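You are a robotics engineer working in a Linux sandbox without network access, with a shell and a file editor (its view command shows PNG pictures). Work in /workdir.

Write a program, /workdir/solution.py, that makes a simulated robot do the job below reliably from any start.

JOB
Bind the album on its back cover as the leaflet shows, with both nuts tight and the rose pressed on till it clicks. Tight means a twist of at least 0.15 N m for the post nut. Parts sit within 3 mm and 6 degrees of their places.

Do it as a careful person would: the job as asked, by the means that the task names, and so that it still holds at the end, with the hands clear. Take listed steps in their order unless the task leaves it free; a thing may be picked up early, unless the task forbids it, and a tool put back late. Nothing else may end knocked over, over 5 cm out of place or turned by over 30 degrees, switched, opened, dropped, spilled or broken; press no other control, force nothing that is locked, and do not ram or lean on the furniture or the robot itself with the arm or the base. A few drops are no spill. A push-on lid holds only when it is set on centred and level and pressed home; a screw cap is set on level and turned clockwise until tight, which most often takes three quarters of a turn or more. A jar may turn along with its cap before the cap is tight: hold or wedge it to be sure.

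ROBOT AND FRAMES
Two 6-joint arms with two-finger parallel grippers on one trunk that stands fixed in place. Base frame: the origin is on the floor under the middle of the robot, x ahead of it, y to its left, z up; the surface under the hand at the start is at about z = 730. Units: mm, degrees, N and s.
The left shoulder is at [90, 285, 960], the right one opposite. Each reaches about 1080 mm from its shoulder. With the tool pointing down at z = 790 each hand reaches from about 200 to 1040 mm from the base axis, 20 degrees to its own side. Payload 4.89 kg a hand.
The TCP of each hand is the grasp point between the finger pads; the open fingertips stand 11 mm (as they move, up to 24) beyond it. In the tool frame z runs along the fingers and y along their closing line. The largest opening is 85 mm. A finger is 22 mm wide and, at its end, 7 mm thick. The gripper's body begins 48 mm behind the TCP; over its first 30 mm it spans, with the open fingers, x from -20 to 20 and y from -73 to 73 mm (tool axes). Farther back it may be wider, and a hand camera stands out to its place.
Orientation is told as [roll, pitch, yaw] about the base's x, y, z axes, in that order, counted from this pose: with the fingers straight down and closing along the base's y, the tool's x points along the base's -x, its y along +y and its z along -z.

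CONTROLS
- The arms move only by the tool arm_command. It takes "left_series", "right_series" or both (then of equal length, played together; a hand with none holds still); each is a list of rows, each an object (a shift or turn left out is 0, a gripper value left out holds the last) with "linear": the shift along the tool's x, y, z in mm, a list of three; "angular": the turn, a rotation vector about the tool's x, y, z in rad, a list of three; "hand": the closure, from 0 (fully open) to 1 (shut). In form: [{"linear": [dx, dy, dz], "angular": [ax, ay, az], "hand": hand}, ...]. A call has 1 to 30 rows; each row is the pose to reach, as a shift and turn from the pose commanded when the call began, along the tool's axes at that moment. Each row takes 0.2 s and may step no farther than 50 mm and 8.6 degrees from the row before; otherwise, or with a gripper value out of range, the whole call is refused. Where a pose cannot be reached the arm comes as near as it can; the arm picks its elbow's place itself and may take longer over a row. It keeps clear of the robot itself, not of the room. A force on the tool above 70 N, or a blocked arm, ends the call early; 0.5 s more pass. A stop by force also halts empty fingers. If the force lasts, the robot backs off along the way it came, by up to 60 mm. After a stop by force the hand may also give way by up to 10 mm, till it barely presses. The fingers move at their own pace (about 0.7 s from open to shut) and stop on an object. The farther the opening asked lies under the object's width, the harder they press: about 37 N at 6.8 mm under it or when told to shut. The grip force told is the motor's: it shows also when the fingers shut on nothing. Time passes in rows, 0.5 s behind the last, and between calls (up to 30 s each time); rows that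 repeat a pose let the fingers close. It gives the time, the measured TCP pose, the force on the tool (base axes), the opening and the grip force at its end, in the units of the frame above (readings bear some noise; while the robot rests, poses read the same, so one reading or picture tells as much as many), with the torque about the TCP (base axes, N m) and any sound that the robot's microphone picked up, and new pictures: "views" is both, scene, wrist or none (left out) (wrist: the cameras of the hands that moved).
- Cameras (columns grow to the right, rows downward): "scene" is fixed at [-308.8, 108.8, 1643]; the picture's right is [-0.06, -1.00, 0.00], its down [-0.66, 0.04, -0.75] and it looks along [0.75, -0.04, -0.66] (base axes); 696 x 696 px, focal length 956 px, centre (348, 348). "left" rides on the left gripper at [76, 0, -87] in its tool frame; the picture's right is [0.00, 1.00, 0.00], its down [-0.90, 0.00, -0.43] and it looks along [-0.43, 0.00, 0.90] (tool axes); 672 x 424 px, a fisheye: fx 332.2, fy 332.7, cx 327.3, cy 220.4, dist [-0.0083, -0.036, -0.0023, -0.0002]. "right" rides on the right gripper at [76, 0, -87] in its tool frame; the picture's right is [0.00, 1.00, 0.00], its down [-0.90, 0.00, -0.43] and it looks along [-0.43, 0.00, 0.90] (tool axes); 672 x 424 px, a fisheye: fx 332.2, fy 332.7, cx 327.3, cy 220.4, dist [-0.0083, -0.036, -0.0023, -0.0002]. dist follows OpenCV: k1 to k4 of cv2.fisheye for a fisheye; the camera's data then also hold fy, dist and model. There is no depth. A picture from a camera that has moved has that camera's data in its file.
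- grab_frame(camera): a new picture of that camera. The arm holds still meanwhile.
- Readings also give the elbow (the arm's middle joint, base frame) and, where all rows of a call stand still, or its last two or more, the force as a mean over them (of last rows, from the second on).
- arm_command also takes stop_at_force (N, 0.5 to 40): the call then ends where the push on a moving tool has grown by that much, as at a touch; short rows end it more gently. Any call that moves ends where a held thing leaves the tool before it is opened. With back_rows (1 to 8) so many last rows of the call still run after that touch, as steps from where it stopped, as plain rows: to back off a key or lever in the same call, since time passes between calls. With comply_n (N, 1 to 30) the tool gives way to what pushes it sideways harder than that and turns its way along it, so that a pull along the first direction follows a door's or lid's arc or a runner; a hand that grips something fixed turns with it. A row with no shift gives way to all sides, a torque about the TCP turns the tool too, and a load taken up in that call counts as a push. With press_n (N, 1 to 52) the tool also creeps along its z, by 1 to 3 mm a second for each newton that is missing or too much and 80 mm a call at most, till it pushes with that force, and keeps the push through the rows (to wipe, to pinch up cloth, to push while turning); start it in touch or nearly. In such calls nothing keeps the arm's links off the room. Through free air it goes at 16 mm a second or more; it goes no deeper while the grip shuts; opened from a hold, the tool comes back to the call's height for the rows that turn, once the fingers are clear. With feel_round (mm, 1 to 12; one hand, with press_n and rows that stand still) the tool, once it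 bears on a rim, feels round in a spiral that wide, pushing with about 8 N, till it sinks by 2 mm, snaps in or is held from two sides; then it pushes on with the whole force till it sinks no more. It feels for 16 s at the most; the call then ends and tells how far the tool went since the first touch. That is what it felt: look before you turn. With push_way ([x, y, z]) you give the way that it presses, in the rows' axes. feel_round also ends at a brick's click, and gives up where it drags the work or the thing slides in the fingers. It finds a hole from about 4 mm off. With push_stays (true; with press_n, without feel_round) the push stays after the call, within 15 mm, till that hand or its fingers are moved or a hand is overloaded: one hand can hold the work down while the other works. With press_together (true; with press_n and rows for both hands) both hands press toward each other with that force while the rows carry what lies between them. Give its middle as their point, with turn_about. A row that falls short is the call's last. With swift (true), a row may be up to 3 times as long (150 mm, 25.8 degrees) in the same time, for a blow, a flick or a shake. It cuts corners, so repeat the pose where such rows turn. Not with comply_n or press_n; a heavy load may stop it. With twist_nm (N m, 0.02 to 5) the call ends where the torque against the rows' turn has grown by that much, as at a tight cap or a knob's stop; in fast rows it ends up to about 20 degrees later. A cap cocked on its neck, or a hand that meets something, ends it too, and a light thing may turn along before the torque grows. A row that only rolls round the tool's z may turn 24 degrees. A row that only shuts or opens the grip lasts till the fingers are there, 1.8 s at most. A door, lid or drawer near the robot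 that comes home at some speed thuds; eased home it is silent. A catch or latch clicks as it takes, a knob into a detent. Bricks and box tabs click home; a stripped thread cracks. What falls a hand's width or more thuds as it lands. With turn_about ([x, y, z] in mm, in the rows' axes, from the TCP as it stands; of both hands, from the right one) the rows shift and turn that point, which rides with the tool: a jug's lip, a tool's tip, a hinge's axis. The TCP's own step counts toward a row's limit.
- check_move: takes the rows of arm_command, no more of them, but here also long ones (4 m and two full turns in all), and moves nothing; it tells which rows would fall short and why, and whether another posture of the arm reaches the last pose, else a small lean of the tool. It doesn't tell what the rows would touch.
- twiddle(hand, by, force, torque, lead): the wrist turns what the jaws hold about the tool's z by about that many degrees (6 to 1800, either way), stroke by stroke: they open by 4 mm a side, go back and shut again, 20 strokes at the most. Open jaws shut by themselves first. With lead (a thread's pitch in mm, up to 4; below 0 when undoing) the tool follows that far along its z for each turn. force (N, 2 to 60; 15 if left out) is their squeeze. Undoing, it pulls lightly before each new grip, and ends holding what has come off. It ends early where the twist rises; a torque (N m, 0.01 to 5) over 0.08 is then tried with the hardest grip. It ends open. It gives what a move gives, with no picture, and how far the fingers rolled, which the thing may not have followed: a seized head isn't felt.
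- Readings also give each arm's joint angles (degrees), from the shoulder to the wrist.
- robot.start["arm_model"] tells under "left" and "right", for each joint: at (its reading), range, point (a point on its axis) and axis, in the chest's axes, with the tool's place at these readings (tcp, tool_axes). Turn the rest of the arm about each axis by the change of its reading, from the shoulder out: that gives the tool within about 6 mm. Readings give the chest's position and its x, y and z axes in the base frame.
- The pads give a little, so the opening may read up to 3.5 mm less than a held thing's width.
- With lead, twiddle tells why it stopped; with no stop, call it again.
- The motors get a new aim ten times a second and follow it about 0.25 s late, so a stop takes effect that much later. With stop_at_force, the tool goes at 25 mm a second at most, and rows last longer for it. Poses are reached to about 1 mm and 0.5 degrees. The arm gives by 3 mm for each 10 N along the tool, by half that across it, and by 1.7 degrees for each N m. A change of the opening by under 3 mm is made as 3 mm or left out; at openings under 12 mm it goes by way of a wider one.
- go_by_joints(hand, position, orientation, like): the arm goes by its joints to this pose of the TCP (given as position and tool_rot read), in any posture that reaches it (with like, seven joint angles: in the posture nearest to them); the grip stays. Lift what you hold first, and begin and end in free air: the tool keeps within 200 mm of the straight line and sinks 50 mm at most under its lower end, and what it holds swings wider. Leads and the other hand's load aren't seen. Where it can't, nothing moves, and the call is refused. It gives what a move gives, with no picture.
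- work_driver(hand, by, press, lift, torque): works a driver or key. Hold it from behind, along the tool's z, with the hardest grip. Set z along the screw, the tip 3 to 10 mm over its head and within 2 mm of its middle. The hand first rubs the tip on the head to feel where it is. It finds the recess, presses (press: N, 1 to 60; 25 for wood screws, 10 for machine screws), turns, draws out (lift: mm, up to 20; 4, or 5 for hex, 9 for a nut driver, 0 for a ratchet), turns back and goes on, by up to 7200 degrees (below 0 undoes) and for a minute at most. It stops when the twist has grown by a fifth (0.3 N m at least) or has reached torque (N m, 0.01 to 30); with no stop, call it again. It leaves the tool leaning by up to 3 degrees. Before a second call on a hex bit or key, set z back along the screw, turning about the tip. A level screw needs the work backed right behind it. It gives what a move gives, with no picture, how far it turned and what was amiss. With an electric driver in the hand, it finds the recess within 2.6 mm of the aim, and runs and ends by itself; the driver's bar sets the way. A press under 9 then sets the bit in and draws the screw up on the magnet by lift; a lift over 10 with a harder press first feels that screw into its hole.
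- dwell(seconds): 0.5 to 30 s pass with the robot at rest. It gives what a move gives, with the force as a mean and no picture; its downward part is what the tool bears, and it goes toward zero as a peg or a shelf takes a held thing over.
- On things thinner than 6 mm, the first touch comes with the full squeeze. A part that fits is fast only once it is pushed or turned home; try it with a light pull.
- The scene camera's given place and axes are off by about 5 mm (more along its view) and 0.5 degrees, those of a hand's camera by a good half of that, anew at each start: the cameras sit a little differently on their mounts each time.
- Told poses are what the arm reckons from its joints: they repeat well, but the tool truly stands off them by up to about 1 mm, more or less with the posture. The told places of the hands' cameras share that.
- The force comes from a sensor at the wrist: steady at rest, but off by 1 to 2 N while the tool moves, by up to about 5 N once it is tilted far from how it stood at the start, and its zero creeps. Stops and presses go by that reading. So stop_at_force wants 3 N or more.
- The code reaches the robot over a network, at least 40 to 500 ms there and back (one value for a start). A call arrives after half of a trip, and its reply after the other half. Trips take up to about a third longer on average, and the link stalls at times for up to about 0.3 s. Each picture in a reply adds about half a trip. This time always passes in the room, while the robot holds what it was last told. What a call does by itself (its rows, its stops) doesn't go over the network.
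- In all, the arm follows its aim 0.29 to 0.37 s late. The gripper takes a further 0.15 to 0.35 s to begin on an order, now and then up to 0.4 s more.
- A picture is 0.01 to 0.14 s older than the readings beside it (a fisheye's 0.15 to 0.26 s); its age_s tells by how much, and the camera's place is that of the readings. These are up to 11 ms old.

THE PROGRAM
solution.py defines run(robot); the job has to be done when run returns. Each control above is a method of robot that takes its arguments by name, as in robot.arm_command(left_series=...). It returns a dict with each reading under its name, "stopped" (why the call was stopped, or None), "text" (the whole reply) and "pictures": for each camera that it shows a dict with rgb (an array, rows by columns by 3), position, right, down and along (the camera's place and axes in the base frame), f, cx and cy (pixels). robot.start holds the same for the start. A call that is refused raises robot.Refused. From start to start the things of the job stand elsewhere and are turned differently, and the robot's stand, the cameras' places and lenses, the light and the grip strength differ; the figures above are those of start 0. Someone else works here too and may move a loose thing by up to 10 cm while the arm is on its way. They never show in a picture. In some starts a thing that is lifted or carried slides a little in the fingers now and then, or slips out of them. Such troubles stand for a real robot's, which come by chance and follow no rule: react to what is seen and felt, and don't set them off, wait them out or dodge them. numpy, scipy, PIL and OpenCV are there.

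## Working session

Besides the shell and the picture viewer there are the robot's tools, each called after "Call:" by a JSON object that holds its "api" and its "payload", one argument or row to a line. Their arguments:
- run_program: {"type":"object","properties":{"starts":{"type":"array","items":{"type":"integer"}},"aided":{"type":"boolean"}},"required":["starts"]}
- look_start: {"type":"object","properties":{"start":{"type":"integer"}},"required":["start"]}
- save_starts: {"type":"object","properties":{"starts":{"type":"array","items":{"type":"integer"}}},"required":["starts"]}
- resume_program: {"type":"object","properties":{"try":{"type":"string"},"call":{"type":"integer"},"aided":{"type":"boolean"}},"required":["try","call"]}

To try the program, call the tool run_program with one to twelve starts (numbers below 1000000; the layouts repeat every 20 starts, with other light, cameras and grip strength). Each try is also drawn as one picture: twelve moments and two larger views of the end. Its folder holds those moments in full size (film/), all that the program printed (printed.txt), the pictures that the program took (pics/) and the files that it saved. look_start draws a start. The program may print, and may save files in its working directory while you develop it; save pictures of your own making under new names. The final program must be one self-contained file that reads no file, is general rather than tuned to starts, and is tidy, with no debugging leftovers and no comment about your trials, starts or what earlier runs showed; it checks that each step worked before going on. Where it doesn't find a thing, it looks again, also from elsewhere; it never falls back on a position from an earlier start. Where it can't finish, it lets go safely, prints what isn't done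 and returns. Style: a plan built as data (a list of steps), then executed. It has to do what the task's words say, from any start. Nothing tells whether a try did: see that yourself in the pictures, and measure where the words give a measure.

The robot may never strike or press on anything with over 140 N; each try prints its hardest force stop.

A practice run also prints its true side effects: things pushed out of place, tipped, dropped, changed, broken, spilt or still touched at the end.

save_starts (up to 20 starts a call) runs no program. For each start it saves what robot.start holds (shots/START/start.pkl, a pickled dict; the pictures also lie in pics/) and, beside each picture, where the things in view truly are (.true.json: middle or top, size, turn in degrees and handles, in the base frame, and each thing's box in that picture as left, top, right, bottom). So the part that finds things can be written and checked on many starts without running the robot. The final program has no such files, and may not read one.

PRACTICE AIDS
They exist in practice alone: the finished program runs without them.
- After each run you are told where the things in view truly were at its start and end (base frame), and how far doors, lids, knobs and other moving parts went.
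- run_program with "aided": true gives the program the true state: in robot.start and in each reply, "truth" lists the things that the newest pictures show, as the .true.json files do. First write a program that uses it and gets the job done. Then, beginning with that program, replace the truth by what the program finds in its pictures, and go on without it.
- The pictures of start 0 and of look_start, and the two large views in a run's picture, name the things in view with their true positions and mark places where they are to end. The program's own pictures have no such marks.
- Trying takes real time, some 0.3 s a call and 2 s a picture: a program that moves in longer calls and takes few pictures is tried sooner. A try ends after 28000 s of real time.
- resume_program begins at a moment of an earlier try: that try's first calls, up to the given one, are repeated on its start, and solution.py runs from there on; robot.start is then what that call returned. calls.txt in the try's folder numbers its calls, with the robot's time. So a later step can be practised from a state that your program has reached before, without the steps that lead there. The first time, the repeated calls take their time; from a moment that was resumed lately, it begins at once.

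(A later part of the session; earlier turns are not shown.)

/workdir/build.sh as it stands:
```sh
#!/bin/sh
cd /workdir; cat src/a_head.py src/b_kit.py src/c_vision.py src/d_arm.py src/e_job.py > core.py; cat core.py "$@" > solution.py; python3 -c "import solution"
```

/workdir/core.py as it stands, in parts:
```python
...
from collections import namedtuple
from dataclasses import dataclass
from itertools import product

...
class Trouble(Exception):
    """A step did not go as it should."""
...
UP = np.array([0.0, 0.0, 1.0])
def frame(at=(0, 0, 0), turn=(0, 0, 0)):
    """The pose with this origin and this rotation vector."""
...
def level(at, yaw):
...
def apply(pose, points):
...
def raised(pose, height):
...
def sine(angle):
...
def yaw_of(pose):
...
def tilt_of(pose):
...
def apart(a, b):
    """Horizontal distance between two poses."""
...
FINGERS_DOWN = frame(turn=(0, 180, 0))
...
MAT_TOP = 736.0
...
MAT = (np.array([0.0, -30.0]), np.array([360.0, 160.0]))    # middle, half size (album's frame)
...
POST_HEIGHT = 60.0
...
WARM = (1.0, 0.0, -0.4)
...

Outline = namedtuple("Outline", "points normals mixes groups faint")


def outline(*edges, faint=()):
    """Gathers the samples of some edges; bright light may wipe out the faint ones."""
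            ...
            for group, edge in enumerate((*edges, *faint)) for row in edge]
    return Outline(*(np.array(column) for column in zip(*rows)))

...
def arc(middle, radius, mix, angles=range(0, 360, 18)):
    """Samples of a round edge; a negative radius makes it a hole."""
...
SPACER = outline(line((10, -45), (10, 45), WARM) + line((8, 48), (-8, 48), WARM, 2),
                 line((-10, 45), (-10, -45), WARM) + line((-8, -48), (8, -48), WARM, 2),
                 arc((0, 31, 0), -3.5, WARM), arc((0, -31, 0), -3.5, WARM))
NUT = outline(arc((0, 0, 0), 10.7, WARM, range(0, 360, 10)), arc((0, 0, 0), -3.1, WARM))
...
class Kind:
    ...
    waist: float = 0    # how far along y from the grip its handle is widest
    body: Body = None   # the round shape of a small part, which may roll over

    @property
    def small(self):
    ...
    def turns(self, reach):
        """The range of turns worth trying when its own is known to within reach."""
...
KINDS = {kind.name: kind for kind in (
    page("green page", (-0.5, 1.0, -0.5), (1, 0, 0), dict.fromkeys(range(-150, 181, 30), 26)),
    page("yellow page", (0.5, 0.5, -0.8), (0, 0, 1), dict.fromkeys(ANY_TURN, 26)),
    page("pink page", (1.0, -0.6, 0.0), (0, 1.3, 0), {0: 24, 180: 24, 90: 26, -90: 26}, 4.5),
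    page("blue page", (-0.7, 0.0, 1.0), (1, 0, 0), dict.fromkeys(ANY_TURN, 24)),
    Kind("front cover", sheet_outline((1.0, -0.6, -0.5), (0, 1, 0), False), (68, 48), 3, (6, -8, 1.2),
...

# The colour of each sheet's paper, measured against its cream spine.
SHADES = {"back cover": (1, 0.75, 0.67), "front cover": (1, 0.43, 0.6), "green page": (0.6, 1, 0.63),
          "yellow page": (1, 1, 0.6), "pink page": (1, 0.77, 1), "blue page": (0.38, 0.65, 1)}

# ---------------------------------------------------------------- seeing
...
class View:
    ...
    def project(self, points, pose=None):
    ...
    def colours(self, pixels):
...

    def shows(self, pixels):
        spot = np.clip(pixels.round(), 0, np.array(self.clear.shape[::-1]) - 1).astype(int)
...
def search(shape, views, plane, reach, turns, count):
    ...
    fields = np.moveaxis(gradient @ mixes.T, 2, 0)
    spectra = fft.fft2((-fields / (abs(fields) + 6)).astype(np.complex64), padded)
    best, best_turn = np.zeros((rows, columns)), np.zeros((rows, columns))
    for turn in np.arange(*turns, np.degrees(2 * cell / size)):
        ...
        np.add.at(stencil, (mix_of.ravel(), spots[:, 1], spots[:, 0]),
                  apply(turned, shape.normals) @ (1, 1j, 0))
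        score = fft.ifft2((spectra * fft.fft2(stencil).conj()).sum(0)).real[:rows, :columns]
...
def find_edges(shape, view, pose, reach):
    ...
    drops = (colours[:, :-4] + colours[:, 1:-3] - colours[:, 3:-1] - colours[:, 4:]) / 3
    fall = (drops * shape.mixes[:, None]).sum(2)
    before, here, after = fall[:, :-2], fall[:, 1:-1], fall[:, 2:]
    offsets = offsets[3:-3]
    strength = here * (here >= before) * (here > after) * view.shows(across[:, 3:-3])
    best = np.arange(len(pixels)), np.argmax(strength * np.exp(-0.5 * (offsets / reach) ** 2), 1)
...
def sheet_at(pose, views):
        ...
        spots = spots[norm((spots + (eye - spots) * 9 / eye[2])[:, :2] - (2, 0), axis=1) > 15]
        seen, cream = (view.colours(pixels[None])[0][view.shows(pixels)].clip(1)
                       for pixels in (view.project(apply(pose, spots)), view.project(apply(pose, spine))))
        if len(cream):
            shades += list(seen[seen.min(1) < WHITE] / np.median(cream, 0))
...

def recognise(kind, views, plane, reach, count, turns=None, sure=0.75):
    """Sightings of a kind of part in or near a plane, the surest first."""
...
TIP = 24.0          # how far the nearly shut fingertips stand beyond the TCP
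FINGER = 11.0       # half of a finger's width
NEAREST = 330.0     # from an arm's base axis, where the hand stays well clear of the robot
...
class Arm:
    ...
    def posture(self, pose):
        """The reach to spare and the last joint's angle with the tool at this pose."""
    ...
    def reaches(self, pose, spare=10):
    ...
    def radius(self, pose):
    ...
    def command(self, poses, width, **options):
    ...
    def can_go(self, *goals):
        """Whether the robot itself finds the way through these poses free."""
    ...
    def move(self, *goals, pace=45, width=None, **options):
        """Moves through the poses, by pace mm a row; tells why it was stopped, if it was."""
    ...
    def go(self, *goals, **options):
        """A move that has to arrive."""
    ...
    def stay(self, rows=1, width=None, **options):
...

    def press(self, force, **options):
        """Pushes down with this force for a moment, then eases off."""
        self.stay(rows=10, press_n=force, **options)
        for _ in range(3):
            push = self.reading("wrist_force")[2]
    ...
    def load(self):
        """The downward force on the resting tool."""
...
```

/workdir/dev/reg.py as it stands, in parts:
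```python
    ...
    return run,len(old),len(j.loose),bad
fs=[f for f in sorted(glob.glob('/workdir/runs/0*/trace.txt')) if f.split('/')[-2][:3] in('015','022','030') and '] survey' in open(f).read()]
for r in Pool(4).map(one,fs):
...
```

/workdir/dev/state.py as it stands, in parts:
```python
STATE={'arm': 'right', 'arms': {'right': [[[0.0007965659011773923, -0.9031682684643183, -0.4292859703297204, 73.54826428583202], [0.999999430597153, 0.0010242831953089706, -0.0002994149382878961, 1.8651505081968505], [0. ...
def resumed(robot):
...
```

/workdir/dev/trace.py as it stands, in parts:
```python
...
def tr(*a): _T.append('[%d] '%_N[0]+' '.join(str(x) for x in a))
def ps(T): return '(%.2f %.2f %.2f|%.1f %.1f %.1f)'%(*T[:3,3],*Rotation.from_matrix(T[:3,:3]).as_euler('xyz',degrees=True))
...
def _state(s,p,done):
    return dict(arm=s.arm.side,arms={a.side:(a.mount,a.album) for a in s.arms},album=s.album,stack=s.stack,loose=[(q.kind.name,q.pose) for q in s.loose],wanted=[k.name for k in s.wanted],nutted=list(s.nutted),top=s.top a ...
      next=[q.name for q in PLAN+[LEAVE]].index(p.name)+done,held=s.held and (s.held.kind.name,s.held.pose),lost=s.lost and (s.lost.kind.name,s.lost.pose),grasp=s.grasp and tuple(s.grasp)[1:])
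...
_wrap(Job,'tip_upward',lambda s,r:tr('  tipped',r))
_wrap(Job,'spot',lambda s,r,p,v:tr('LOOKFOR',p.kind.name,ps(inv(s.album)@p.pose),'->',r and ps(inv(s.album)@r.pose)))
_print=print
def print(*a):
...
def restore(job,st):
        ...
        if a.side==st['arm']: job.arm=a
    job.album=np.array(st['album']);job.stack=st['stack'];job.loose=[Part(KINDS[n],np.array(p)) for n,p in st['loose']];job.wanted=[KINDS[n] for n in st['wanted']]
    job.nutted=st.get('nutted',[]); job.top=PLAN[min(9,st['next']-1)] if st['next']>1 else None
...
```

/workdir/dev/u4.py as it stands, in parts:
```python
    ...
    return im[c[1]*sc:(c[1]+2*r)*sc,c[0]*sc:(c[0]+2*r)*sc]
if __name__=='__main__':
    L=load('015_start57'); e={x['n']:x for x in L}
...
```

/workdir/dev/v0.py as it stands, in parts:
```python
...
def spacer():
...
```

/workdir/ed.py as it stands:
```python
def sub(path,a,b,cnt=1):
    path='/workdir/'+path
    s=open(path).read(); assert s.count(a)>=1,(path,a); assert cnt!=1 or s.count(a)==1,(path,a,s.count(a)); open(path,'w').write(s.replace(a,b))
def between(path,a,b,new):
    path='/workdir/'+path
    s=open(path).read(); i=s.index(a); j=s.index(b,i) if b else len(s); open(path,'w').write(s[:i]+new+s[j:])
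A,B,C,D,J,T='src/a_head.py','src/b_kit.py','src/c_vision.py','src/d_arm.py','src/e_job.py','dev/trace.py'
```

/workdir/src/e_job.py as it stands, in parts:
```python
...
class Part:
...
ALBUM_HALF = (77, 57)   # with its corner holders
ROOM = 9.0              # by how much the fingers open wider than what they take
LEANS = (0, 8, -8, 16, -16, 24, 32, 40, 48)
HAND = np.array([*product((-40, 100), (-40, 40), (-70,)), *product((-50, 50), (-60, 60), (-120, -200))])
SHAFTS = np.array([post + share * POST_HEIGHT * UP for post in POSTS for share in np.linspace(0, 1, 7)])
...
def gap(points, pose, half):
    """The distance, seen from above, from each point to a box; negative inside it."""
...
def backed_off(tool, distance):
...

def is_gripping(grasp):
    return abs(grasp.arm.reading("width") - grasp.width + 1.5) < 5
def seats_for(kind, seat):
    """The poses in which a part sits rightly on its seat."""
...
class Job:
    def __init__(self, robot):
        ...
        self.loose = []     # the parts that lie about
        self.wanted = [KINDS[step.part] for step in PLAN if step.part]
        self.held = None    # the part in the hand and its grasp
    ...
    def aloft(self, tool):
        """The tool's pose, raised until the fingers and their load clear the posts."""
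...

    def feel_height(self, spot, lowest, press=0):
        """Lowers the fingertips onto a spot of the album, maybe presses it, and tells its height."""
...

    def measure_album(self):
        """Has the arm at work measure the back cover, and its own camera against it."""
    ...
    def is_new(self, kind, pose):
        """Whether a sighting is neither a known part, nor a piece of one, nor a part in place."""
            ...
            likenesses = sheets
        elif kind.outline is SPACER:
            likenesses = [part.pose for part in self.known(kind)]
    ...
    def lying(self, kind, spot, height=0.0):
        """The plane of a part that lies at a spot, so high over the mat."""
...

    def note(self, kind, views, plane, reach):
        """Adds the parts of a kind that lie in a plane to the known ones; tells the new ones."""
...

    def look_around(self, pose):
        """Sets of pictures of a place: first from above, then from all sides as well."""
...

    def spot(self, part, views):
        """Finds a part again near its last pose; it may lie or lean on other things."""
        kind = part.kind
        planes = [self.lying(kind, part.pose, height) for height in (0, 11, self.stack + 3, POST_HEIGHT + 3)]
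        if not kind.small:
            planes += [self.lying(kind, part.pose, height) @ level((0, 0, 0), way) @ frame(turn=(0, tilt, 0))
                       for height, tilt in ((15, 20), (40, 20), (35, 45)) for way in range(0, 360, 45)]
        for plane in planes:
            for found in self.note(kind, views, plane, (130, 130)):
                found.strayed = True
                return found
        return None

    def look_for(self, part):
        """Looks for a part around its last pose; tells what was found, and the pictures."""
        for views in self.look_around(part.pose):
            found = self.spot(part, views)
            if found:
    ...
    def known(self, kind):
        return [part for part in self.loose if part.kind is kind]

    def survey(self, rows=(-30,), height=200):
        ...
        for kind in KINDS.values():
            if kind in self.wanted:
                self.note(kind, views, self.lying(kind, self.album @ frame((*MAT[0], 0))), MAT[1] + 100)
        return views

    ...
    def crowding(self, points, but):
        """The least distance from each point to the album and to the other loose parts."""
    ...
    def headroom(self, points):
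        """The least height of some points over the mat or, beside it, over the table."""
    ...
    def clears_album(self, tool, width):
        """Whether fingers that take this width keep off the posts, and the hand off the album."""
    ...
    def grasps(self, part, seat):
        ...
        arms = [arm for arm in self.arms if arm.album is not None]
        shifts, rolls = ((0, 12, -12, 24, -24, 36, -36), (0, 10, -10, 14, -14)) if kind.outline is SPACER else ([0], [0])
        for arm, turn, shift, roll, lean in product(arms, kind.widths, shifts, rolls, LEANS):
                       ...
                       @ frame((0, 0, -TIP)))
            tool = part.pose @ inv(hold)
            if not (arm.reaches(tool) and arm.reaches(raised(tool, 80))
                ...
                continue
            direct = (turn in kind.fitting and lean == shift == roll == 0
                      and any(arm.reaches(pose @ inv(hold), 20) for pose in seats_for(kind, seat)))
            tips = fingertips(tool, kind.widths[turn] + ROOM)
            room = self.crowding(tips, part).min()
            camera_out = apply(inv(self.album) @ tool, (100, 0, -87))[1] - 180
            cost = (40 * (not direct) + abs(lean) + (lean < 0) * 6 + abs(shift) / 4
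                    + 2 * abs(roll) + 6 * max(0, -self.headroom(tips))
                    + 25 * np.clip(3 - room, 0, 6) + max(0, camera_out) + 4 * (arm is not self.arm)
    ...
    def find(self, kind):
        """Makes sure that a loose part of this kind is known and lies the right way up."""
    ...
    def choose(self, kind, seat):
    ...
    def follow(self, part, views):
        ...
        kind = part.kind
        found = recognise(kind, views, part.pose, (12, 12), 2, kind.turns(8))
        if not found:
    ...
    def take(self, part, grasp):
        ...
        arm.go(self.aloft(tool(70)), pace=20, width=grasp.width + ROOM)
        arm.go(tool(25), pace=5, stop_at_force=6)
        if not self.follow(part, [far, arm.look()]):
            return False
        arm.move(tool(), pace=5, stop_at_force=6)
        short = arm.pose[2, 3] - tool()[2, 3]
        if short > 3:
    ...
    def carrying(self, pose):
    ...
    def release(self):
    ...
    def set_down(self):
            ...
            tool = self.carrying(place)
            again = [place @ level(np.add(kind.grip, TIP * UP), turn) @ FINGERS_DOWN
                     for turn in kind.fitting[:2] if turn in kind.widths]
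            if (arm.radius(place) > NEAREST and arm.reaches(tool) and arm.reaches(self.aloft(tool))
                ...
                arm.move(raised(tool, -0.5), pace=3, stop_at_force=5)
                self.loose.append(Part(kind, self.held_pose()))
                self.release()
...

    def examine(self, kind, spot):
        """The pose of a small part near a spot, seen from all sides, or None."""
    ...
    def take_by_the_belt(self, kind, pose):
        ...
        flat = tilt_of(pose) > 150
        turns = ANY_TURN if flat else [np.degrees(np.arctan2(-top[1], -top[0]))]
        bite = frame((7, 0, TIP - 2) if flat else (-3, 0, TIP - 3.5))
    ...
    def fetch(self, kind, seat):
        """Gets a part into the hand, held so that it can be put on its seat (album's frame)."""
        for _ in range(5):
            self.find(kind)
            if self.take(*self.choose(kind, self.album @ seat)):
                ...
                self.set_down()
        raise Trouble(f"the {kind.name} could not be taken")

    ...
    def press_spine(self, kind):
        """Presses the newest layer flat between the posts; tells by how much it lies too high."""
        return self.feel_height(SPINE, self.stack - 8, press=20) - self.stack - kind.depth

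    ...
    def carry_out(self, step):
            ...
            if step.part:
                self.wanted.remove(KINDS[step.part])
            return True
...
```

```bash
cd /workdir && rm -rf src_032 && cp -r src src_032 && cat dev/reg.py && cat > /tmp/e.py <<'E'
from ed import *
sub(B,'''Outline = namedtuple("Outline", "points normals mixes groups faint")
''','''# signed tells whether the mixes are sure to fall outward, rather than rise.
Outline = namedtuple("Outline", "points normals mixes groups faint signed")
''')
sub(B,'def outline(*edges, faint=()):','def outline(*edges, faint=(), signed=True):')
sub(B,'for column in zip(*rows)))','for column in zip(*rows)), signed)')
sub(B,'arc((0, -31, 0), -3.5, WARM))','arc((0, -31, 0), -3.5, WARM), signed=False)')
sub(C,'''    spectra = fft.fft2((-fields / (abs(fields) + 6)).astype(np.complex64), padded)
''','''    power = 1 if shape.signed else 2
    spectra = fft.fft2((-fields / (abs(fields) + 6)).astype(np.complex64) ** power, padded)
''')
sub(C,'''                  apply(turned, shape.normals) @ (1, 1j, 0))''','''                  (apply(turned, shape.normals) @ (1, 1j, 0)) ** power)''')
sub(C,'''    fall = (drops * shape.mixes[:, None]).sum(2)
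''','''    fall = (drops * shape.mixes[:, None]).sum(2)
    if not shape.signed:
        fall = np.maximum(fall, -0.3 * fall)
''')
E
./py /tmp/e.py && ./build.sh && cat > dev/y1.py <<'E'
# all LOOKFOR spacer cases: signed vs unsigned
from lg import *
import core,re,glob,os,sys
from multiprocessing import Pool
from dataclasses import replace
def cases():
    for d in sorted(glob.glob('runs/0[123]*')):
        if not os.path.exists(d+'/trace.txt'): continue
        seen=set()
        for l in open(d+'/trace.txt'):
            m=re.match(r'\[(\d+)\] LOOKFOR spacer \((\S+) (\S+) \S+\|.*-> (.*)',l)
            if m: yield os.path.basename(d),int(m[1]),float(m[2]),float(m[3]),m[4]
def do(c):
    run,n,x,y,res=c
    try: L=[e for e in load(run) if e['n']<=n][-2:]
    except Exception as e: return ''
    if len(L)<2 or 'stack' not in L[0]: return ''
    al=L[-1]['album']; st=L[-1]['stack']; views=[e['view'] for e in L]; out=f'{run} {n} {res[:24]}'
    for signed in (True,False):
        k=replace(KINDS['spacer'],outline=SPACER._replace(signed=signed)); f=[]
        for h in (0,11,st+3,63):
            for s in recognise(k,views,al@frame((x,y,5.5+h)),(130,130),12):
                p=inv(al)@s.pose
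                if all(apart(p,q)>10 for q,_ in f): f.append((p,s.support))
        if signed: old=f
    new=[(p,s) for p,s in f if all(apart(p,q)>3 for q,_ in old)]; gone=[(p,s) for p,s in old if all(apart(p,q)>3 for q,_ in f)]
    F=lambda l:' '.join('(%.0f %.0f %.0f t%.0f)%.2f'%(*p[:3,3],tilt_of(p),s) for p,s in l)
    return out+' NEW '+F(new)+' GONE '+F(gone) if new or gone else '.'
if __name__=='__main__':
    R=Pool().map(do,list(cases())); print(R.count('.'),'same'); print('\n'.join(r for r in R if len(r)>1))
E
nproc; time OMP_NUM_THREADS=1 ./py dev/y1.py
```

```text
from lg import *
import glob,re
from multiprocessing import Pool
def one(f):
    run=f.split('/')[-2]; line=[l for l in open(f) if '] survey' in l][0]; n=int(line[1:line.index(']')])
    old=[(m[0],np.array([float(x) for x in m[1].split()])) for m in re.findall(r'(\w{3})\((.*?)\|',line)]
    V=[e for e in load(run) if e['n']<=n][-5:]
    j=Job.__new__(Job); j.album=V[0]['album'];j.stack=1;j.loose=[];j.wanted=[KINDS[s.part] for s in PLAN if s.part];j.nutted=[]
    it=iter(V); j.look_from=lambda *a:next(it)['view']; j.survey()
    bad=[p.kind.name+ps(p.pose) for p in j.loose if not any(k==p.kind.name[:3] and norm(q[:2]-p.pose[:2,3])<3 for k,q in old)]
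    return run,len(old),len(j.loose),bad
fs=[f for f in sorted(glob.glob('/workdir/runs/0*/trace.txt')) if f.split('/')[-2][:3] in('015','022','030') and '] survey' in open(f).read()]
for r in Pool(4).map(one,fs):
    if r[3] or r[2]!=12: print(r)
print(len(fs))
2
85 same
013_start48 56 (-175.54 -62.31 2.83|-0. NEW  GONE (-157 126 4 t1)1.00
029_start14 240 (2.63 72.75 23.32|-21.5  NEW  GONE (3 73 23 t25)0.99
029_start14 318 (4.42 85.74 24.29|-3.4 1 NEW  GONE (5 87 21 t20)0.92
029_start14 328 None NEW (-60 6 55 t12)0.87 GONE (6 87 20 t20)0.92 (-57 2 43 t9)0.76
029_start16 289 (-151.02 -90.73 4.47|-0. NEW (-59 1 25 t5)0.76 GONE (-258 -64 14 t13)0.81
030_start10 94 (-88.86 -30.77 4.13|0.2  NEW  GONE (-55 0 0 t7)0.76
030_start10 631 (-11.19 38.18 47.12|-13. NEW  GONE (-58 -0 38 t6)0.88
030_start14 284 (36.95 107.55 3.31|0.0 - NEW  GONE (-60 7 52 t9)0.90
030_start2 159 (82.71 -85.69 6.72|2.9 0 NEW (-56 -5 31 t12)0.76 GONE 
030_start5 249 (53.39 -73.07 22.70|19.3 NEW (53 -73 22 t18)0.77 GONE 
030_start5 290 (53.49 -73.20 22.54|19.4 NEW (53 -73 23 t20)0.97 GONE 
030_start5 361 (53.77 -73.01 22.06|19.2 NEW (54 -73 22 t19)0.97 GONE 
030_start5 463 (53.42 -73.14 22.54|19.2 NEW (53 -73 22 t19)0.80 GONE 
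032_start15 217 None NEW (-27 -2 22 t0)0.88 GONE 
032_start18 198 None NEW (-33 1 22 t1)0.81 GONE 
032_start18 205 None NEW (-32 1 22 t1)0.84 GONE 
032_start18 316 (-121.96 -136.64 2.98|-0 NEW (-58 1 25 t4)0.76 GONE 
032_start2 259 (-20.48 26.25 36.49|-0.1 NEW  GONE (-57 -131 -2 t3)0.77
032_start4 176 (-82.13 11.75 6.45|-0.3  NEW (-57 -131 -1 t4)0.81 GONE 
032_start5 220 (97.98 24.03 3.87|0.2 -0 NEW  GONE (-60 -118 23 t8)0.80
032_start5 264 None NEW (-57 -131 -1 t3)0.80 GONE 
032_start9 95 (-38.22 -1.76 10.74|0.1  NEW (-57 -131 -1 t3)0.80 GONE 
real	6m6.444s
user	10m32.068s
sys	1m9.410s
```

```bash
cd /workdir && cat > dev/y2.py <<'E'
from lg import *
import core,re,glob,os,sys
from multiprocessing import Pool
def one(d):
    run=os.path.basename(d); out=[]
    T=open(d+'/trace.txt').read()
    ms=re.findall(r'\[(\d+)\] LOOKFOR spacer .*-> \((.*)\|(.*)\)',T)
    if run=='032_start15': ms.append(('217','-27 -2 22','0 0 -2'))
    if run=='032_start18': ms.append(('198','-33 1 22','0 0 0'))
    if not ms: return out
    LL=load(run)
    for n,p,r in ms:
        L=[e for e in LL if e['n']<=int(n)][-2:]
        P=frame([float(x) for x in p.split()],Rotation.from_euler('xyz',[float(x) for x in r.split()],degrees=True).as_rotvec(degrees=True))
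        pose=L[-1]['album']@P; row=[]
        for e in L:
            v=e['view']; px=v.project(apply(pose,[(x,y,0) for x in(-5,0,5) for y in (-42,-20,-10,0,10,20,42)]))
            s=v.shows(px)
            if s.sum()<5: continue
            c=np.median(v.colours(px[None])[0][s],0)
            g=np.array([(x,y,0) for x in range(-120,121,6) for y in range(-120,121,6)])
            px=v.project(g+(*pose[:2,3],736)); m=v.colours(px[None])[0][v.shows(px)]
            m=m[(m[:,2]>1.15*m[:,0])&(m[:,2]<2.2*m[:,0])]
            m=np.median(m,0) if len(m) else np.ones(3)*np.nan
            row.append((c,m))
        out.append((run,int(n),P,row))
    return out
if __name__=='__main__':
    ds=[d for d in sorted(glob.glob('runs/0[123]*')) if os.path.exists(d+'/trace.txt')]
    R=sum(Pool().map(one,ds),[]); pickle.dump(R,open('/tmp/y2.pkl','wb'))
    for run,n,P,row in sorted(R,key=lambda r:max([c[1]/m[1] for c,m in r[3]],default=9)):
        print(run[:3],run[9:],n,'z%.0f t%.0f'%(P[2,3],tilt_of(P)),*['%.0f/%.0f=%.2f'%(c[1],m[1],c[1]/m[1]) for c,m in row],end=' ; ')
E
time OMP_NUM_THREADS=1 ./py dev/y2.py
```

```text
032 5 220 z4 t0 129/96=1.34 136/99=1.38 ; 032 18 198 z22 t0 117/88=1.33 126/90=1.39 ; 032 9 95 z11 t1 94/69=1.36 108/77=1.40 ; 032 15 217 z22 t0 122/89=1.37 106/75=1.42 ; 030 5 239 z23 t19 169/97=1.75 168/97=1.73 ; 030 5 381 z23 t20 150/87=1.73 201/111=1.80 ; 030 5 300 z22 t19 159/92=1.72 184/102=1.81 ; 030 5 320 z23 t19 152/86=1.76 186/103=1.81 ; 030 5 269 z23 t19 148/84=1.77 173/95=1.82 ; 030 5 432 z23 t20 170/97=1.75 178/98=1.82 ; 030 5 290 z23 t20 164/94=1.74 182/100=1.82 ; 030 5 443 z23 t19 160/91=1.76 187/103=1.82 ; 030 5 412 z23 t19 157/90=1.74 187/103=1.82 ; 030 5 402 z23 t20 164/94=1.75 184/101=1.83 ; 030 5 473 z23 t19 161/91=1.76 170/93=1.83 ; 030 5 371 z22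 t19 173/99=1.75 177/97=1.83 ; 030 5 330 z23 t20 155/88=1.76 181/99=1.83 ; 030 5 279 z22 t20 148/84=1.75 169/92=1.83 ; 030 5 392 z23 t19 158/89=1.77 182/99=1.84 ; 030 5 249 z23 t19 160/91=1.75 178/97=1.84 ; 030 5 310 z22 t19 167/95=1.75 189/103=1.84 ; 030 5 351 z22 t19 154/87=1.76 166/90=1.84 ; 030 5 453 z22 t19 161/92=1.75 172/94=1.84 ; 030 5 341 z23 t19 156/88=1.77 174/95=1.84 ; 030 5 422 z23 t20 163/92=1.77 178/97=1.84 ; 030 5 483 z22 t19 161/92=1.75 179/97=1.84 ; 030 5 259 z22 t19 148/84=1.77 172/93=1.84 ; 030 5 361 z22 t19 165/95=1.74 175/95=1.85 ; 015 51 202 z3 t0 203/135=1.50 183/99=1.85 ; 032 12 399 z4 t0 173/94=1.83 192/104=1.85 ; 029 11 331 z4 t1 191/107=1.79 192/103=1.86 ; 032 4 83 z11 t0 189/102=1.86 200/109=1.83 ; 030 5 463 z23 t19 149/84=1.77 162/87=1.86 ; 032 2 259 z36 t26 195/104=1.86 169/94=1.80 ; 032 19 404 z32 t38 223/129=1.73 228/122=1.87 ; 032 17 161 z4 t1 218/117=1.87 214/113=1.89 ; 032 5 359 z2 t1 144/76=1.90 156/83=1.89 ; 029 3 362 z4 t2 224/120=1.87 243/128=1.90 ; 029 7 96 z11 t1 193/101=1.91 186/101=1.84 ; 030 10 445 z7 t15 169/88=1.92 154/83=1.85 ; 029 2 258 z33 t2 191/100=1.91 192/99=1.94 ; 025 2 88 z3 t1 188/97=1.94 166/88=1.90 ; 029 11 71 z4 t2 212/115=1.85 215/111=1.94 ; 030 11 159 z5 t1 203/104=1.95 209/107=1.95 ; 030 11 72 z11 t1 208/107=1.95 198/106=1.87 ; 032 17 269 z5 t1 194/100=1.95 215/111=1.94 ; 029 14 240 z23 t25 192/99=1.94 219/112=1.95 ; 022 85 219 z5 t1 186/95=1.95 ; 030 2 264 z33 t1 187/96=1.95 185/96=1.93 ; 029 16 182 z6 t3 193/99=1.96 186/98=1.89 ; 030 10 94 z4 t1 138/76=1.82 153/78=1.96 ; 030 11 247 z4 t3 196/100=1.96 196/103=1.91 ; 030 7 95 z9 t5 192/98=1.96 181/92=1.96 ; 029 14 318 z24 t12 180/92=1.96 192/99=1.94 ; 032 5 136 z4 t1 183/94=1.95 187/95=1.96 ; 032 4 66 z4 t0 190/97=1.96 219/116=1.90 ; 032 17 490 z3 t9 200/102=1.96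 203/109=1.86 ; 022 60 180 z4 t1 202/102=1.97 170/88=1.93 ; 032 2 159 z6 t3 182/93=1.97 204/104=1.97 ; 029 10 185 z4 t0 146/74=1.97 ; 032 4 176 z6 t14 204/103=1.97 202/106=1.90 ; 030 10 631 z47 t13 165/88=1.88 160/81=1.97 ; 030 2 159 z7 t3 198/102=1.95 205/104=1.97 ; 032 19 217 z4 t0 222/115=1.93 202/102=1.97 ; 030 11 333 z4 t1 207/105=1.98 201/101=1.98 ; 029 11 420 z3 t1 199/104=1.91 193/97=1.98 ; 029 11 244 z4 t2 192/97=1.98 194/101=1.92 ; 032 17 395 z4 t1 223/114=1.96 213/107=1.98 ; 032 19 107 z3 t1 205/107=1.92 216/109=1.98 ; 013 48 56 z3 t2 154/77=1.98 158/84=1.88 ; 030 5 138 z4 t1 161/83=1.94 173/87=1.99 ; 029 2 156 z5 t3 188/95=1.99 204/103=1.98 ; 030 14 284 z3 t1 182/91=1.99 186/97=1.92 ; 032 2 364 z5 t1 185/93=2.00 191/98=1.96 ; 029 16 289 z4 t0 187/94=1.98 190/95=2.01 ; 029 11 157 z4 t1 209/104=2.01 205/102=2.01 ; 032 15 110 z4 t2 174/87=2.02 ; 030 10 244 z4 t1 148/77=1.91 153/76=2.02 ; 029 8 312 z4 t1 156/79=1.97 178/88=2.02 ; 029 3 181 z-2 t1 218/108=2.02 204/116=1.75 ; 030 7 339 z4 t0 190/95=2.00 181/89=2.03 ; 029 16 378 z5 t0 202/100=2.03 197/98=2.01 ; 032 9 283 z6 t11 128/63=2.03 124/62=2.00 ; 029 10 355 z4 t1 147/81=1.82 162/80=2.03 ; 029 8 358 z4 t1 149/75=1.99 165/81=2.04 ; 029 14 87 z4 t1 186/91=2.03 170/83=2.04 ; 029 10 101 z4 t1 158/85=1.85 137/67=2.04 ; 032 12 298 z3 t0 171/84=2.05 160/78=2.04 ; 032 18 306 z4 t0 174/85=2.05 164/81=2.01 ; 032 18 316 z3 t0 170/88=1.93 177/86=2.05 ; 030 0 345 z4 t2 185/91=2.03 228/110=2.06 ; 029 10 566 z4 t0 152/84=1.80 153/74=2.07 ; 029 10 447 z4 t1 146/80=1.82 150/72=2.08 ; 032 0 396 z3 t1 192/92=2.08 225/108=2.08 ; 032 12 180 z4 t0 169/84=2.01 167/80=2.09 ; 022 85 109 z4 t1 190/91=2.09 189/99=1.90 ; 030 14 88 z4 t0 186/92=2.03 165/79=2.09 ; 029 10 433 z4 t1 134/73=1.83 147/70=2.10 ; 032 18 108 z3 t5 200/94=2.12 201/100=2.02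 ; 
real	0m36.198s
user	0m43.912s
sys	0m18.914s
```

```bash
cd /workdir && cat > /tmp/e.py <<'E'
from ed import *
sub(A,'from dataclasses import dataclass\n','from dataclasses import dataclass, replace\n')
sub(B,'arc((0, -31, 0), -3.5, WARM), signed=False)','arc((0, -31, 0), -3.5, WARM))')
sub(B,'def outline(*edges, faint=(), signed=True):','def outline(*edges, faint=()):')
sub(B,'for column in zip(*rows)), signed)','for column in zip(*rows)), signed=True)')
sub(B,'''    body: Body = None   # the round shape of a small part, which may roll over
''','''    body: Body = None   # the round shape of a small part, which may roll over
    stance: tuple = (0, 0, 0)   # the hand's shift, roll and lean in the grip that is wanted
''')
sub(B,''')}


# The colour''',''')}
# A spacer that shows its underside is darker than some pages; it is taken by one end to be turned over.
OVERTURNED_SPACER = replace(KINDS["spacer"], outline=SPACER._replace(signed=False), stance=(36, 0, 48))

# The colour''')
sub(C,'''def recognise(''','''def shows_underside(spacer, views):
    """Whether a spacer at this pose is as dark, against the blue mat, as its underside."""
    face = apply(spacer, list(product((-5, 0, 5), (-42, -20, -10, 0, 10, 20, 42), (0,))))
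    around = np.array(list(product(range(-120, 121, 6), range(-120, 121, 6), (0,))))
    for view in views:
        own, ground = (view.sample(points) for points in (face, around + (*spacer[:2, 3], MAT_TOP)))
        mat = ground[abs(ground[:, 2] / ground[:, 0] - 1.67) < 0.52]
        if len(own) > 4 and len(mat) > 50 and np.median(own[:, 1]) > 1.58 * np.median(mat[:, 1]):
            return False
    return True


def recognise(''')
sub(C,'''    def shows(self, pixels):''','''    def sample(self, points):
        """The colours at those of some points that the picture shows."""
        pixels = self.project(points)
        return self.colours(pixels[None])[0][self.shows(pixels)].clip(1)

    def shows(self, pixels):''')
between(C,'        seen, cream = (view.colours','        if len(cream)','''        seen, cream = view.sample(apply(pose, spots)), view.sample(apply(pose, spine))
''')
sub(D,'''    def press(self, force, **options):
        """Pushes down with this force for a moment, then eases off."""
        self.stay(rows=10, press_n=force, **options)
''','''    def press(self, force, slide=(0, 0, 0), **options):
        """Pushes down with this force for a moment, maybe sliding along, then eases off."""
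        poses = [frame(shift) @ self.pose for shift in np.linspace(0, slide, 10)]
        self.command(poses, None, press_n=force, **options)
''')
sub(J,'kind.outline is SPACER','kind.name == "spacer"',0)
sub(J,'self.wanted = [KINDS[step.part] for step in PLAN if step.part]','self.wanted = [step.part for step in PLAN if step.part]')
sub(J,'self.wanted.remove(KINDS[step.part])','self.wanted.remove(step.part)')
sub(J,'if kind in self.wanted:','if kind.name in self.wanted:')
sub(J,'if part.kind is kind]','if part.kind.name == kind.name]')
between(J,'    def feel_height(','    def measure_album','''    def touch(self, spot, lowest, width, turn=90):
        """Lowers the fingertips, so far apart, onto a spot of the album's frame until they touch."""
        arm = self.arm
        goals = [self.album @ level((*spot, lowest + TIP), turn + half) @ FINGERS_DOWN for half in (0, 180)]
        goal = min(goals, key=lambda pose: abs(arm.posture(pose)[1]))
        arm.go(self.aloft(arm.pose))
        arm.go(self.aloft(goal), width=width)
        if not arm.move(goal, pace=4, stop_at_force=5):
            raise Trouble("the fingertips met nothing")

    def tip_height(self):
        return self.arm.pose[2, 3] - TIP - self.album[2, 3]

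    def feel_height(self, spot, lowest, width=14, press=0):
        """Touches a spot of the album, maybe presses it, and tells its height."""
        self.touch(spot, lowest, width)
        if press:
            self.arm.press(press)
        height = self.tip_height()
        self.arm.go(self.aloft(self.arm.pose))
        return height

''')
sub(J,'self.stack - 8, press=20)','self.stack - 8, width=5, press=20)')
between(J,'    def note(','    def look_around','''    def sight(self, kind, views, plane, reach):
        """The poses of the parts of a kind that lie in a plane and are not known yet."""
        count = self.wanted.count(kind.name)
        for sighting in recognise(kind, views, plane, reach, 2 * count + 8):
            if len(self.known(kind)) < count and self.is_new(kind, sighting.pose):
                yield sighting.pose

''')
between(J,'    def spot(','    def look_for','''    def spot(self, part, views):
        """Finds a part again near its last pose; it may lie or lean on other things."""
        kind = KINDS[part.kind.name]
        looks = (kind, OVERTURNED_SPACER) if kind.name == "spacer" else (kind,)
        planes = [self.lying(kind, part.pose, height) for height in (0, 11, self.stack + 3, POST_HEIGHT + 3)]
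        if not kind.small:
            planes += [self.lying(kind, part.pose, height) @ level((0, 0, 0), way) @ frame(turn=(0, tilt, 0))
                       for height, tilt in ((15, 20), (40, 20), (35, 45)) for way in range(0, 360, 45)]
        for plane, look in product(planes, looks):
            for pose in self.sight(look, views, plane, (130, 130)):
                overturned = kind.name == "spacer" and shows_underside(pose, views)
                if overturned or look is kind:
                    self.loose.append(Part(OVERTURNED_SPACER if overturned else kind, pose, strayed=True))
                    return self.loose[-1]
        return None

''')
sub(J,'''                self.note(kind, views, self.lying(kind, self.album @ frame((*MAT[0], 0))), MAT[1] + 100)
''','''                plane = self.lying(kind, self.album @ frame((*MAT[0], 0)))
                for pose in self.sight(kind, views, plane, MAT[1] + 100):
                    self.loose.append(Part(kind, pose))
''')
sub(J,'''def is_gripping(''','''def hold_for(kind, turn, shift, roll, lean):
    """A part's pose in the tool's frame with the hand turned, shifted, rolled and leant on its grip."""
    spot = np.add(kind.grip, (0, shift * sine(turn) + kind.waist * abs(sine(turn)), 0))
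    low_corner = frame((12.5 * sine(lean), 0, -FINGER * abs(sine(lean))), (0, lean, 0))
    tips = level(spot, turn) @ FINGERS_DOWN @ frame(turn=(roll, 0, 0)) @ low_corner
    return inv(backed_off(tips, TIP))


def is_gripping(''')
between(J,'        shifts, rolls = ((0, 12','            tool = part.pose @ inv(hold)','''        shifts, rolls = (SHIFTS, ROLLS) if kind.name == "spacer" else ([0], [0])
        for arm, turn, shift, roll, lean in product(arms, kind.widths, shifts, rolls, LEANS):
            hold = hold_for(kind, turn, shift, roll, lean)
''')
sub(J,'''LEANS = (0, 8, -8, 16, -16, 24, 32, 40, 48)
''','''LEANS = (0, 8, -8, 16, -16, 24, 32, 40, 48)     # of the hand, about the fingers' closing line
ROLLS = (0, 10, -10, 14, -14)                   # of the hand, about a spacer's length
SHIFTS = (0, 12, -12, 24, -24, 36, -36)         # of the grip, along a spacer's length
''')
sub(J,'''            direct = (turn in kind.fitting and lean == shift == roll == 0
                      and any(arm.reaches(pose @ inv(hold), 20) for pose in seats_for(kind, seat)))
''','''            direct = turn in kind.fitting and (shift, roll, lean) == kind.stance
            if direct and kind is not OVERTURNED_SPACER:
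                direct = any(arm.reaches(pose @ inv(hold), 20) for pose in seats_for(kind, seat))
''')
sub(J,'cost = (40 * (not direct) + abs(lean) + (lean < 0) * 6 + abs(shift) / 4\n                    + 2 * abs(roll) + 6 * max(0, -self.headroom(tips))',
 'cost = ((not direct) * (40 + abs(lean) + (lean < 0) * 6 + abs(shift) / 4 + 2 * abs(roll))\n                    + 6 * max(0, -self.headroom(tips))')
sub(J,'''        arm.go(tool(25), pace=5, stop_at_force=6)
        if not self.follow(part, [far, arm.look()]):
            return False
        arm.move(tool(), pace=5, stop_at_force=6)
''','''        if not arm.move(tool(25), pace=5, stop_at_force=6):
            if not self.follow(part, [far, arm.look()]):
                return False
            arm.move(tool(), pace=5, stop_at_force=6)
''')
sub(J,'''            again = [place @ level(np.add(kind.grip, TIP * UP), turn) @ FINGERS_DOWN
''','''            again = [place @ inv(hold_for(kind, turn, *kind.stance))
''')
sub(J,'self.loose.append(Part(kind, self.held_pose()))','self.loose.append(Part(kind, self.held_pose(), self.held.strayed))')
sub(J,'''    def examine(''','''    def topple(self):
        """Stands the held spacer on its far end, a little past the upright, and lets it tip over."""
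        arm, kind = self.arm, self.held.kind
        end = np.sign(self.grasp.hold[2, 1]) * kind.half[1]
        leaning = frame((0, -end, -kind.depth), (-105 * np.sign(end), 0, 0)) @ frame((0, -end, 0))
        for place in self.free_places(self.held):
            tool = self.carrying(place @ leaning)
            way = raised(arm.pose, 90), raised(tool, 90), raised(tool, 12)
            if (arm.radius(tool) - 90 > arm.radius(backed_off(tool, 150)) > NEAREST and arm.reaches(tool)
                    and self.clears_album(tool, 40) and arm.can_go(*way)):
                arm.go(*way, pace=25)
                arm.move(tool, pace=2, stop_at_force=4)
                self.release()
                self.lost = Part(kind, place)
                return arm.go(raised(tool, 90), pace=15)
        raise Trouble("there is no room to turn the spacer over")

    def is_hemmed_in(self, part):
        """Whether a spacer lies on the mat with no room for a finger beside it."""
        return (part.kind.name == "spacer" and part.pose[2, 3] < self.lying(part.kind, part.pose, 5)[2, 3]
                and (part.blocked or 0 < gap(part.pose[:3, 3], self.album, ALBUM_HALF) < 25))

    def drag_clear(self, part):
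        """Slides a part to where it has more room, with the fingertips pressed on its top."""
        rim = apply(part.pose, part.kind.outline.points)
        way = max((way for _, way, _ in arc((0, 0, 0), 1, None)),
                  key=lambda way: sum(self.crowding(rim + far * way, part).min() for far in (10, 20, 35)))
        top = inv(self.album) @ frame(6 * way) @ part.pose
        self.touch(top[:2, 3], top[2, 3] - 7, 30, yaw_of(top))
        if self.tip_height() > top[2, 3] + 4:
            raise Trouble(f"the fingertips do not get onto the {part.kind.name}")
        self.arm.press(6, 35 * way)
        self.loose.remove(part)
        self.lost = part

    def examine(''')
between(J,'        for _ in range(5):\n            self.find(kind)','        raise Trouble(f"the {kind.name} could not be taken")','''        for _ in range(7):
            self.find(kind)
            part, grasp = self.choose(kind, self.album @ seat)
            if self.is_hemmed_in(part):
                self.drag_clear(part)
            elif self.take(part, grasp):
                if self.grasp.direct and part.kind is OVERTURNED_SPACER:
                    self.topple()
                elif self.grasp.direct and tilt_of(FINGERS_DOWN @ self.grasp.hold) < 6:
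                    return
                else:
                    self.set_down()
''')
sub(J,"else [np.degrees(np.arctan2(-top[1], -top[0]))]","else np.degrees(np.arctan2(-top[1], -top[0])) + (0, 13, -13)")
sub(T,"wanted=[k.name for k in s.wanted]","wanted=list(s.wanted)")
sub(T,"job.wanted=[KINDS[n] for n in st['wanted']]","job.wanted=list(st['wanted'])")
sub(T,"r and ps(inv(s.album)@r.pose)))","r and ps(inv(s.album)@r.pose),'OVER' if r and r.kind is OVERTURNED_SPACER else ''))\n_wrap(Job,'topple',lambda s,r:tr('TOPPLED'))\n_wrap(Job,'drag_clear',lambda s,r,p:tr('DRAGGED'))")
sub('dev/reg.py','[KINDS[s.part] for s','[s.part for s')
E
./py /tmp/e.py && ./build.sh && ./py mkstate.py runs/032_start15 211 15 && echo "UPTO=5" >> dev/state.py && cat > dev/go_on.py <<'E'
def experiment(robot):
    job=resumed(robot)
    for step in PLAN[STATE.get('next',10):STATE['next']+1]:
        if not job.carry_out(step): break
    job.carry_out(LEAVE)
    print([(t['name'][:6],t['centre'][2],t.get('tilt')) for t in robot.grab_frame(camera='scene').get('truth',[]) if 'spacer' in t['name']])
E
./build.sh dev/trace.py dev/state.py dev/go_on.py
```

```text
(no output)
```

Call:
{"api": "resume_program", "payload": {
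  "try": "032_start15",
  "call": 211,
  "aided": true
}}

```text
start 15: the program ran to its end; ended at 612 s after 112 calls; force stops 0; side effects: none; picture: runs/035_start15/film.png
truly, at the start (base frame, mm): green album page middle [571.0, 209.0, 742.0], turned -102.0 degrees; spine spacer middle [658.0, 49.0, 740.0], turned -41.0 degrees; yellow album page middle [877.0, -332.0, 742.0], turned -49.0 degrees; spine spacer middle [863.0, 43.0, 734.0], turned 12.0 degrees; pink album page middle [969.0, -240.0, 742.0], turned -43.0 degrees; spine spacer middle [559.0, -50.0, 740.0], turned -48.0 degrees; blue album page middle [488.0, 57.0, 742.0], turned -48.0 degrees; spine spacer middle [771.0, -262.0, 740.0], turned -39.0 degrees; front cover middle [665.0, -227.0, 742.0], turned 31.0 degrees; post nut middle [361.0, 16.0, 742.0], turned 10.0 degrees; post nut middle [474.0, -45.0, 742.0], turned -158.0 degrees; cover rose middle [772.0, -363.0, 745.0], turned -111.0 degrees; album project board middle [707.0, -113.0, 735.0], turned -45.0 degrees; back cover middle [728.0, -92.0, 767.0], turned -45.0 degrees; album leaflet middle [935.0, 182.0, 863.0], turned -44.0 degrees
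truly, at the end (base frame, mm): green album page middle [729.0, -91.0, 746.0], turned -45.0 degrees; spine spacer middle [656.0, 52.0, 740.0], turned -45.0 degrees; yellow album page middle [729.0, -92.0, 757.0], turned -44.0 degrees; spine spacer middle [863.0, 43.0, 734.0], turned 12.0 degrees; pink album page middle [969.0, -240.0, 742.0], turned -43.0 degrees; spine spacer middle [688.0, -51.0, 747.0], turned -45.0 degrees; blue album page middle [488.0, 57.0, 742.0], turned -48.0 degrees; spine spacer middle [689.0, -51.0, 758.0], turned -45.0 degrees; front cover middle [666.0, -227.0, 742.0], turned 31.0 degrees; post nut middle [362.0, 16.0, 742.0], turned 10.0 degrees; post nut middle [475.0, -44.0, 742.0], turned -158.0 degrees; cover rose middle [772.0, -363.0, 745.0], turned -111.0 degrees; door lever middle [573.0, 801.0, 1021.0], turned to -0.0 degrees (shut 0.0, open 40.0)
truly, parts that move: door lever turns from 0 (shut) to 40 (open) degrees: -0 at the start, -0 to -0 on the way, -0 at the end
[255] put on the second spacer: the fingers missed the spacer
[323] [('spine ', 740.0, 0), ('spine ', 734.0, 0), ('spine ', 747.0, 0), ('spine ', 758.0, 0)]
```

```bash
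cd /workdir && ./tr 035_start15 170
```

```text
[217] LOOKFOR spacer (-56.89 -0.29 75.36|-0.2 0.1 0.1) -> (-26.62 -2.06 22.20|0.2 -0.2 -1.6) OVER
[218] CHOOSE spacer right relay (0.00 0.00 -16.50|0.0 0.0 -90.0)
[220]   follow True (707.99 -74.27 762.85|0.0 0.0 -47.0) s0.79
[223]   follow False (707.99 -74.27 762.85|0.0 0.0 -47.0) s0.74
[227] LOOKFOR spacer (-26.68 -1.87 22.65|0.0 0.0 -1.8) -> (-26.70 -1.77 22.56|-0.0 -1.2 -1.8) OVER
[228] CHOOSE spacer right relay (0.00 0.00 -16.50|0.0 0.0 -90.0)
[230]   follow True (707.81 -74.33 763.34|0.0 0.0 -46.9) s0.82
[233]   follow False (707.81 -74.33 763.34|0.0 0.0 -46.9) s0.74
[237] LOOKFOR spacer (-26.76 -2.04 23.14|0.0 0.0 -1.7) -> (-26.51 -1.95 22.23|-0.1 0.3 -1.7) OVER
[238] CHOOSE spacer right relay (0.00 0.00 -16.50|0.0 0.0 -90.0)
[240]   follow True (707.59 -74.47 763.64|0.0 0.0 -46.9) s0.87
[243]   follow False (707.59 -74.47 763.64|0.0 0.0 -46.9) s0.75
[247] LOOKFOR spacer (-26.82 -2.30 23.44|0.0 0.0 -1.7) -> (-26.46 -1.69 22.41|-0.3 0.1 -1.8) OVER
[248] CHOOSE spacer right relay (0.00 0.00 -16.50|0.0 0.0 -90.0)
[250]   follow True (708.08 -74.45 762.79|0.0 0.0 -46.9) s0.83
[253]   follow True (707.72 -74.65 764.35|0.0 0.0 -46.9) s0.76
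[254]   >  {saf: 6} [707.9, -74.5, 786.0] [-0.4, 0.2, 0.6] [-0.01, -0.04, -0.02] 29.1 [' touch']
[255] PRINT put on the second spacer: the fingers missed the spacer
[258] CHOOSE spacer right relay (-36.00 1.81 -16.72|0.0 -14.0 -90.0)
[260]   follow True (712.50 -79.34 763.27|0.0 0.0 -46.8) s0.98
[263]   follow True (712.67 -79.11 763.28|0.0 0.0 -46.7) s0.97
[266]   lifted (742.40 -58.20 842.90|166.2 0.0 -136.7) 20.8
[267]   hold (-36.18 1.21 -12.32|-6.4 -15.4 -89.6) s0.64 w 20.8 F [-1.1 -0.4 -0.6] at (-18.82 -2.13 90.93|-6.3 -1.6 -1.2)
[270]   >  {saf: 5} [643.3, -120.8, 764.1] [-0.7, -0.2, 1.2] [0.06, -0.07, -0.02] 20.8 [' touch']
[273] CHOOSE spacer right direct (-17.37 0.00 -44.30|-48.0 0.0 90.0)
[276]   follow True (615.45 -138.97 745.73|0.0 0.0 -46.4) s1.00
[279]   follow True (615.61 -138.95 745.39|0.0 0.0 -46.4) s1.00
[282]   lifted (583.60 -169.70 839.30|180.0 -48.0 43.8) 20.0
[283]   hold (-17.74 0.05 -44.05|-48.7 -1.1 91.1) s0.88 w 20.0 F [-1.1 -0.9  0.2] at (-45.75 -112.70 82.60|-0.7 -1.6 -1.1)
[289] TOPPLED
[293] LOOKFOR spacer (-60.00 -130.00 5.50|0.0 0.0 138.8) -> (-63.66 -132.09 4.80|0.2 0.4 137.6) 
[294] CHOOSE spacer right direct (0.00 0.00 -16.50|0.0 0.0 90.0)
[296]   follow True (589.09 -139.63 746.08|0.0 0.0 92.4) s1.00
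[299]   follow True (589.21 -139.69 746.52|0.0 0.0 92.4) s1.00
[302]   lifted (588.80 -139.40 839.90|179.9 0.2 -177.4) 20.0
[303]   hold (1.10 0.00 -17.00|0.8 -0.2 89.8) s0.81 w 20.0 F [-0.4 -0.5 -0.8] at (-63.73 -131.44 82.40|0.6 -0.3 137.6)
[305]   hold (0.89 -0.01 -16.58|1.2 -0.7 89.9) s0.81 w 20.0 F [0.1 0.  0.2] at (-56.46 -0.31 75.93|0.7 -0.4 179.9)
[309]   lined (0.32 -0.13 -0.25|-0.1 -0.2 -0.0)
[311]   hold (0.97 0.01 -16.86|1.1 -1.0 89.9) s0.88 w 20.0 F [ 0.1 -0.1  0. ] at (-56.76 -0.39 60.76|0.2 -0.2 179.9)
[313]   hold (1.35 0.09 -17.47|0.3 -0.8 89.8) s0.46 w 20.0 F [-0.4 -1.7  1.6] at (-57.14 0.73 22.86|-0.7 0.4 179.9)
[317]   >  {saf: 5} [687.4, -50.9, 786.9] [-0.3, -0.3, 0.8] [0.05, -0.06, 0.0] 5.7 [' touch']
[318]   >  {'press_n': 20} [687.7, -50.9, 786.7] [-5.3, -2.9, 19.2] [-0.03, 0.13, -0.01] 5.7 []
[321]   felt ((-57, 0), 6.450000000000001) 22.70
[321]   spine -0.8
[321] DONE put on the second spacer t 608.2
[322] DONE take the hands away t 611.3
[323] PRINT [('spine ', 740.0, 0), ('spine ', 734.0, 0), ('spine ', 747.0, 0), ('spine ', 758.0, 0)]
[323] cpu 17.951597846
```

```bash
cd /workdir && cat > /tmp/e.py <<'E'
from ed import *
sub(J,"found = recognise(kind, views, part.pose, (12, 12), 2, kind.turns(8))","found = recognise(kind, views, part.pose, (12, 12), 2, kind.turns(8), 0.62 if part.strayed else 0.75)")
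E
./py /tmp/e.py; ./tr 032_start9 130 | grep "PRINT press on the rose" | head -3; ./py mkstate.py runs/032_start4 171 4 && ./build.sh dev/trace.py dev/state.py dev/go_on.py
```

```text
[596] PRINT press on the rose: TEST DROP
[624] PRINT press on the rose: the overturned rose is out of reach
[671] PRINT press on the rose: the overturned rose is out of reach
```

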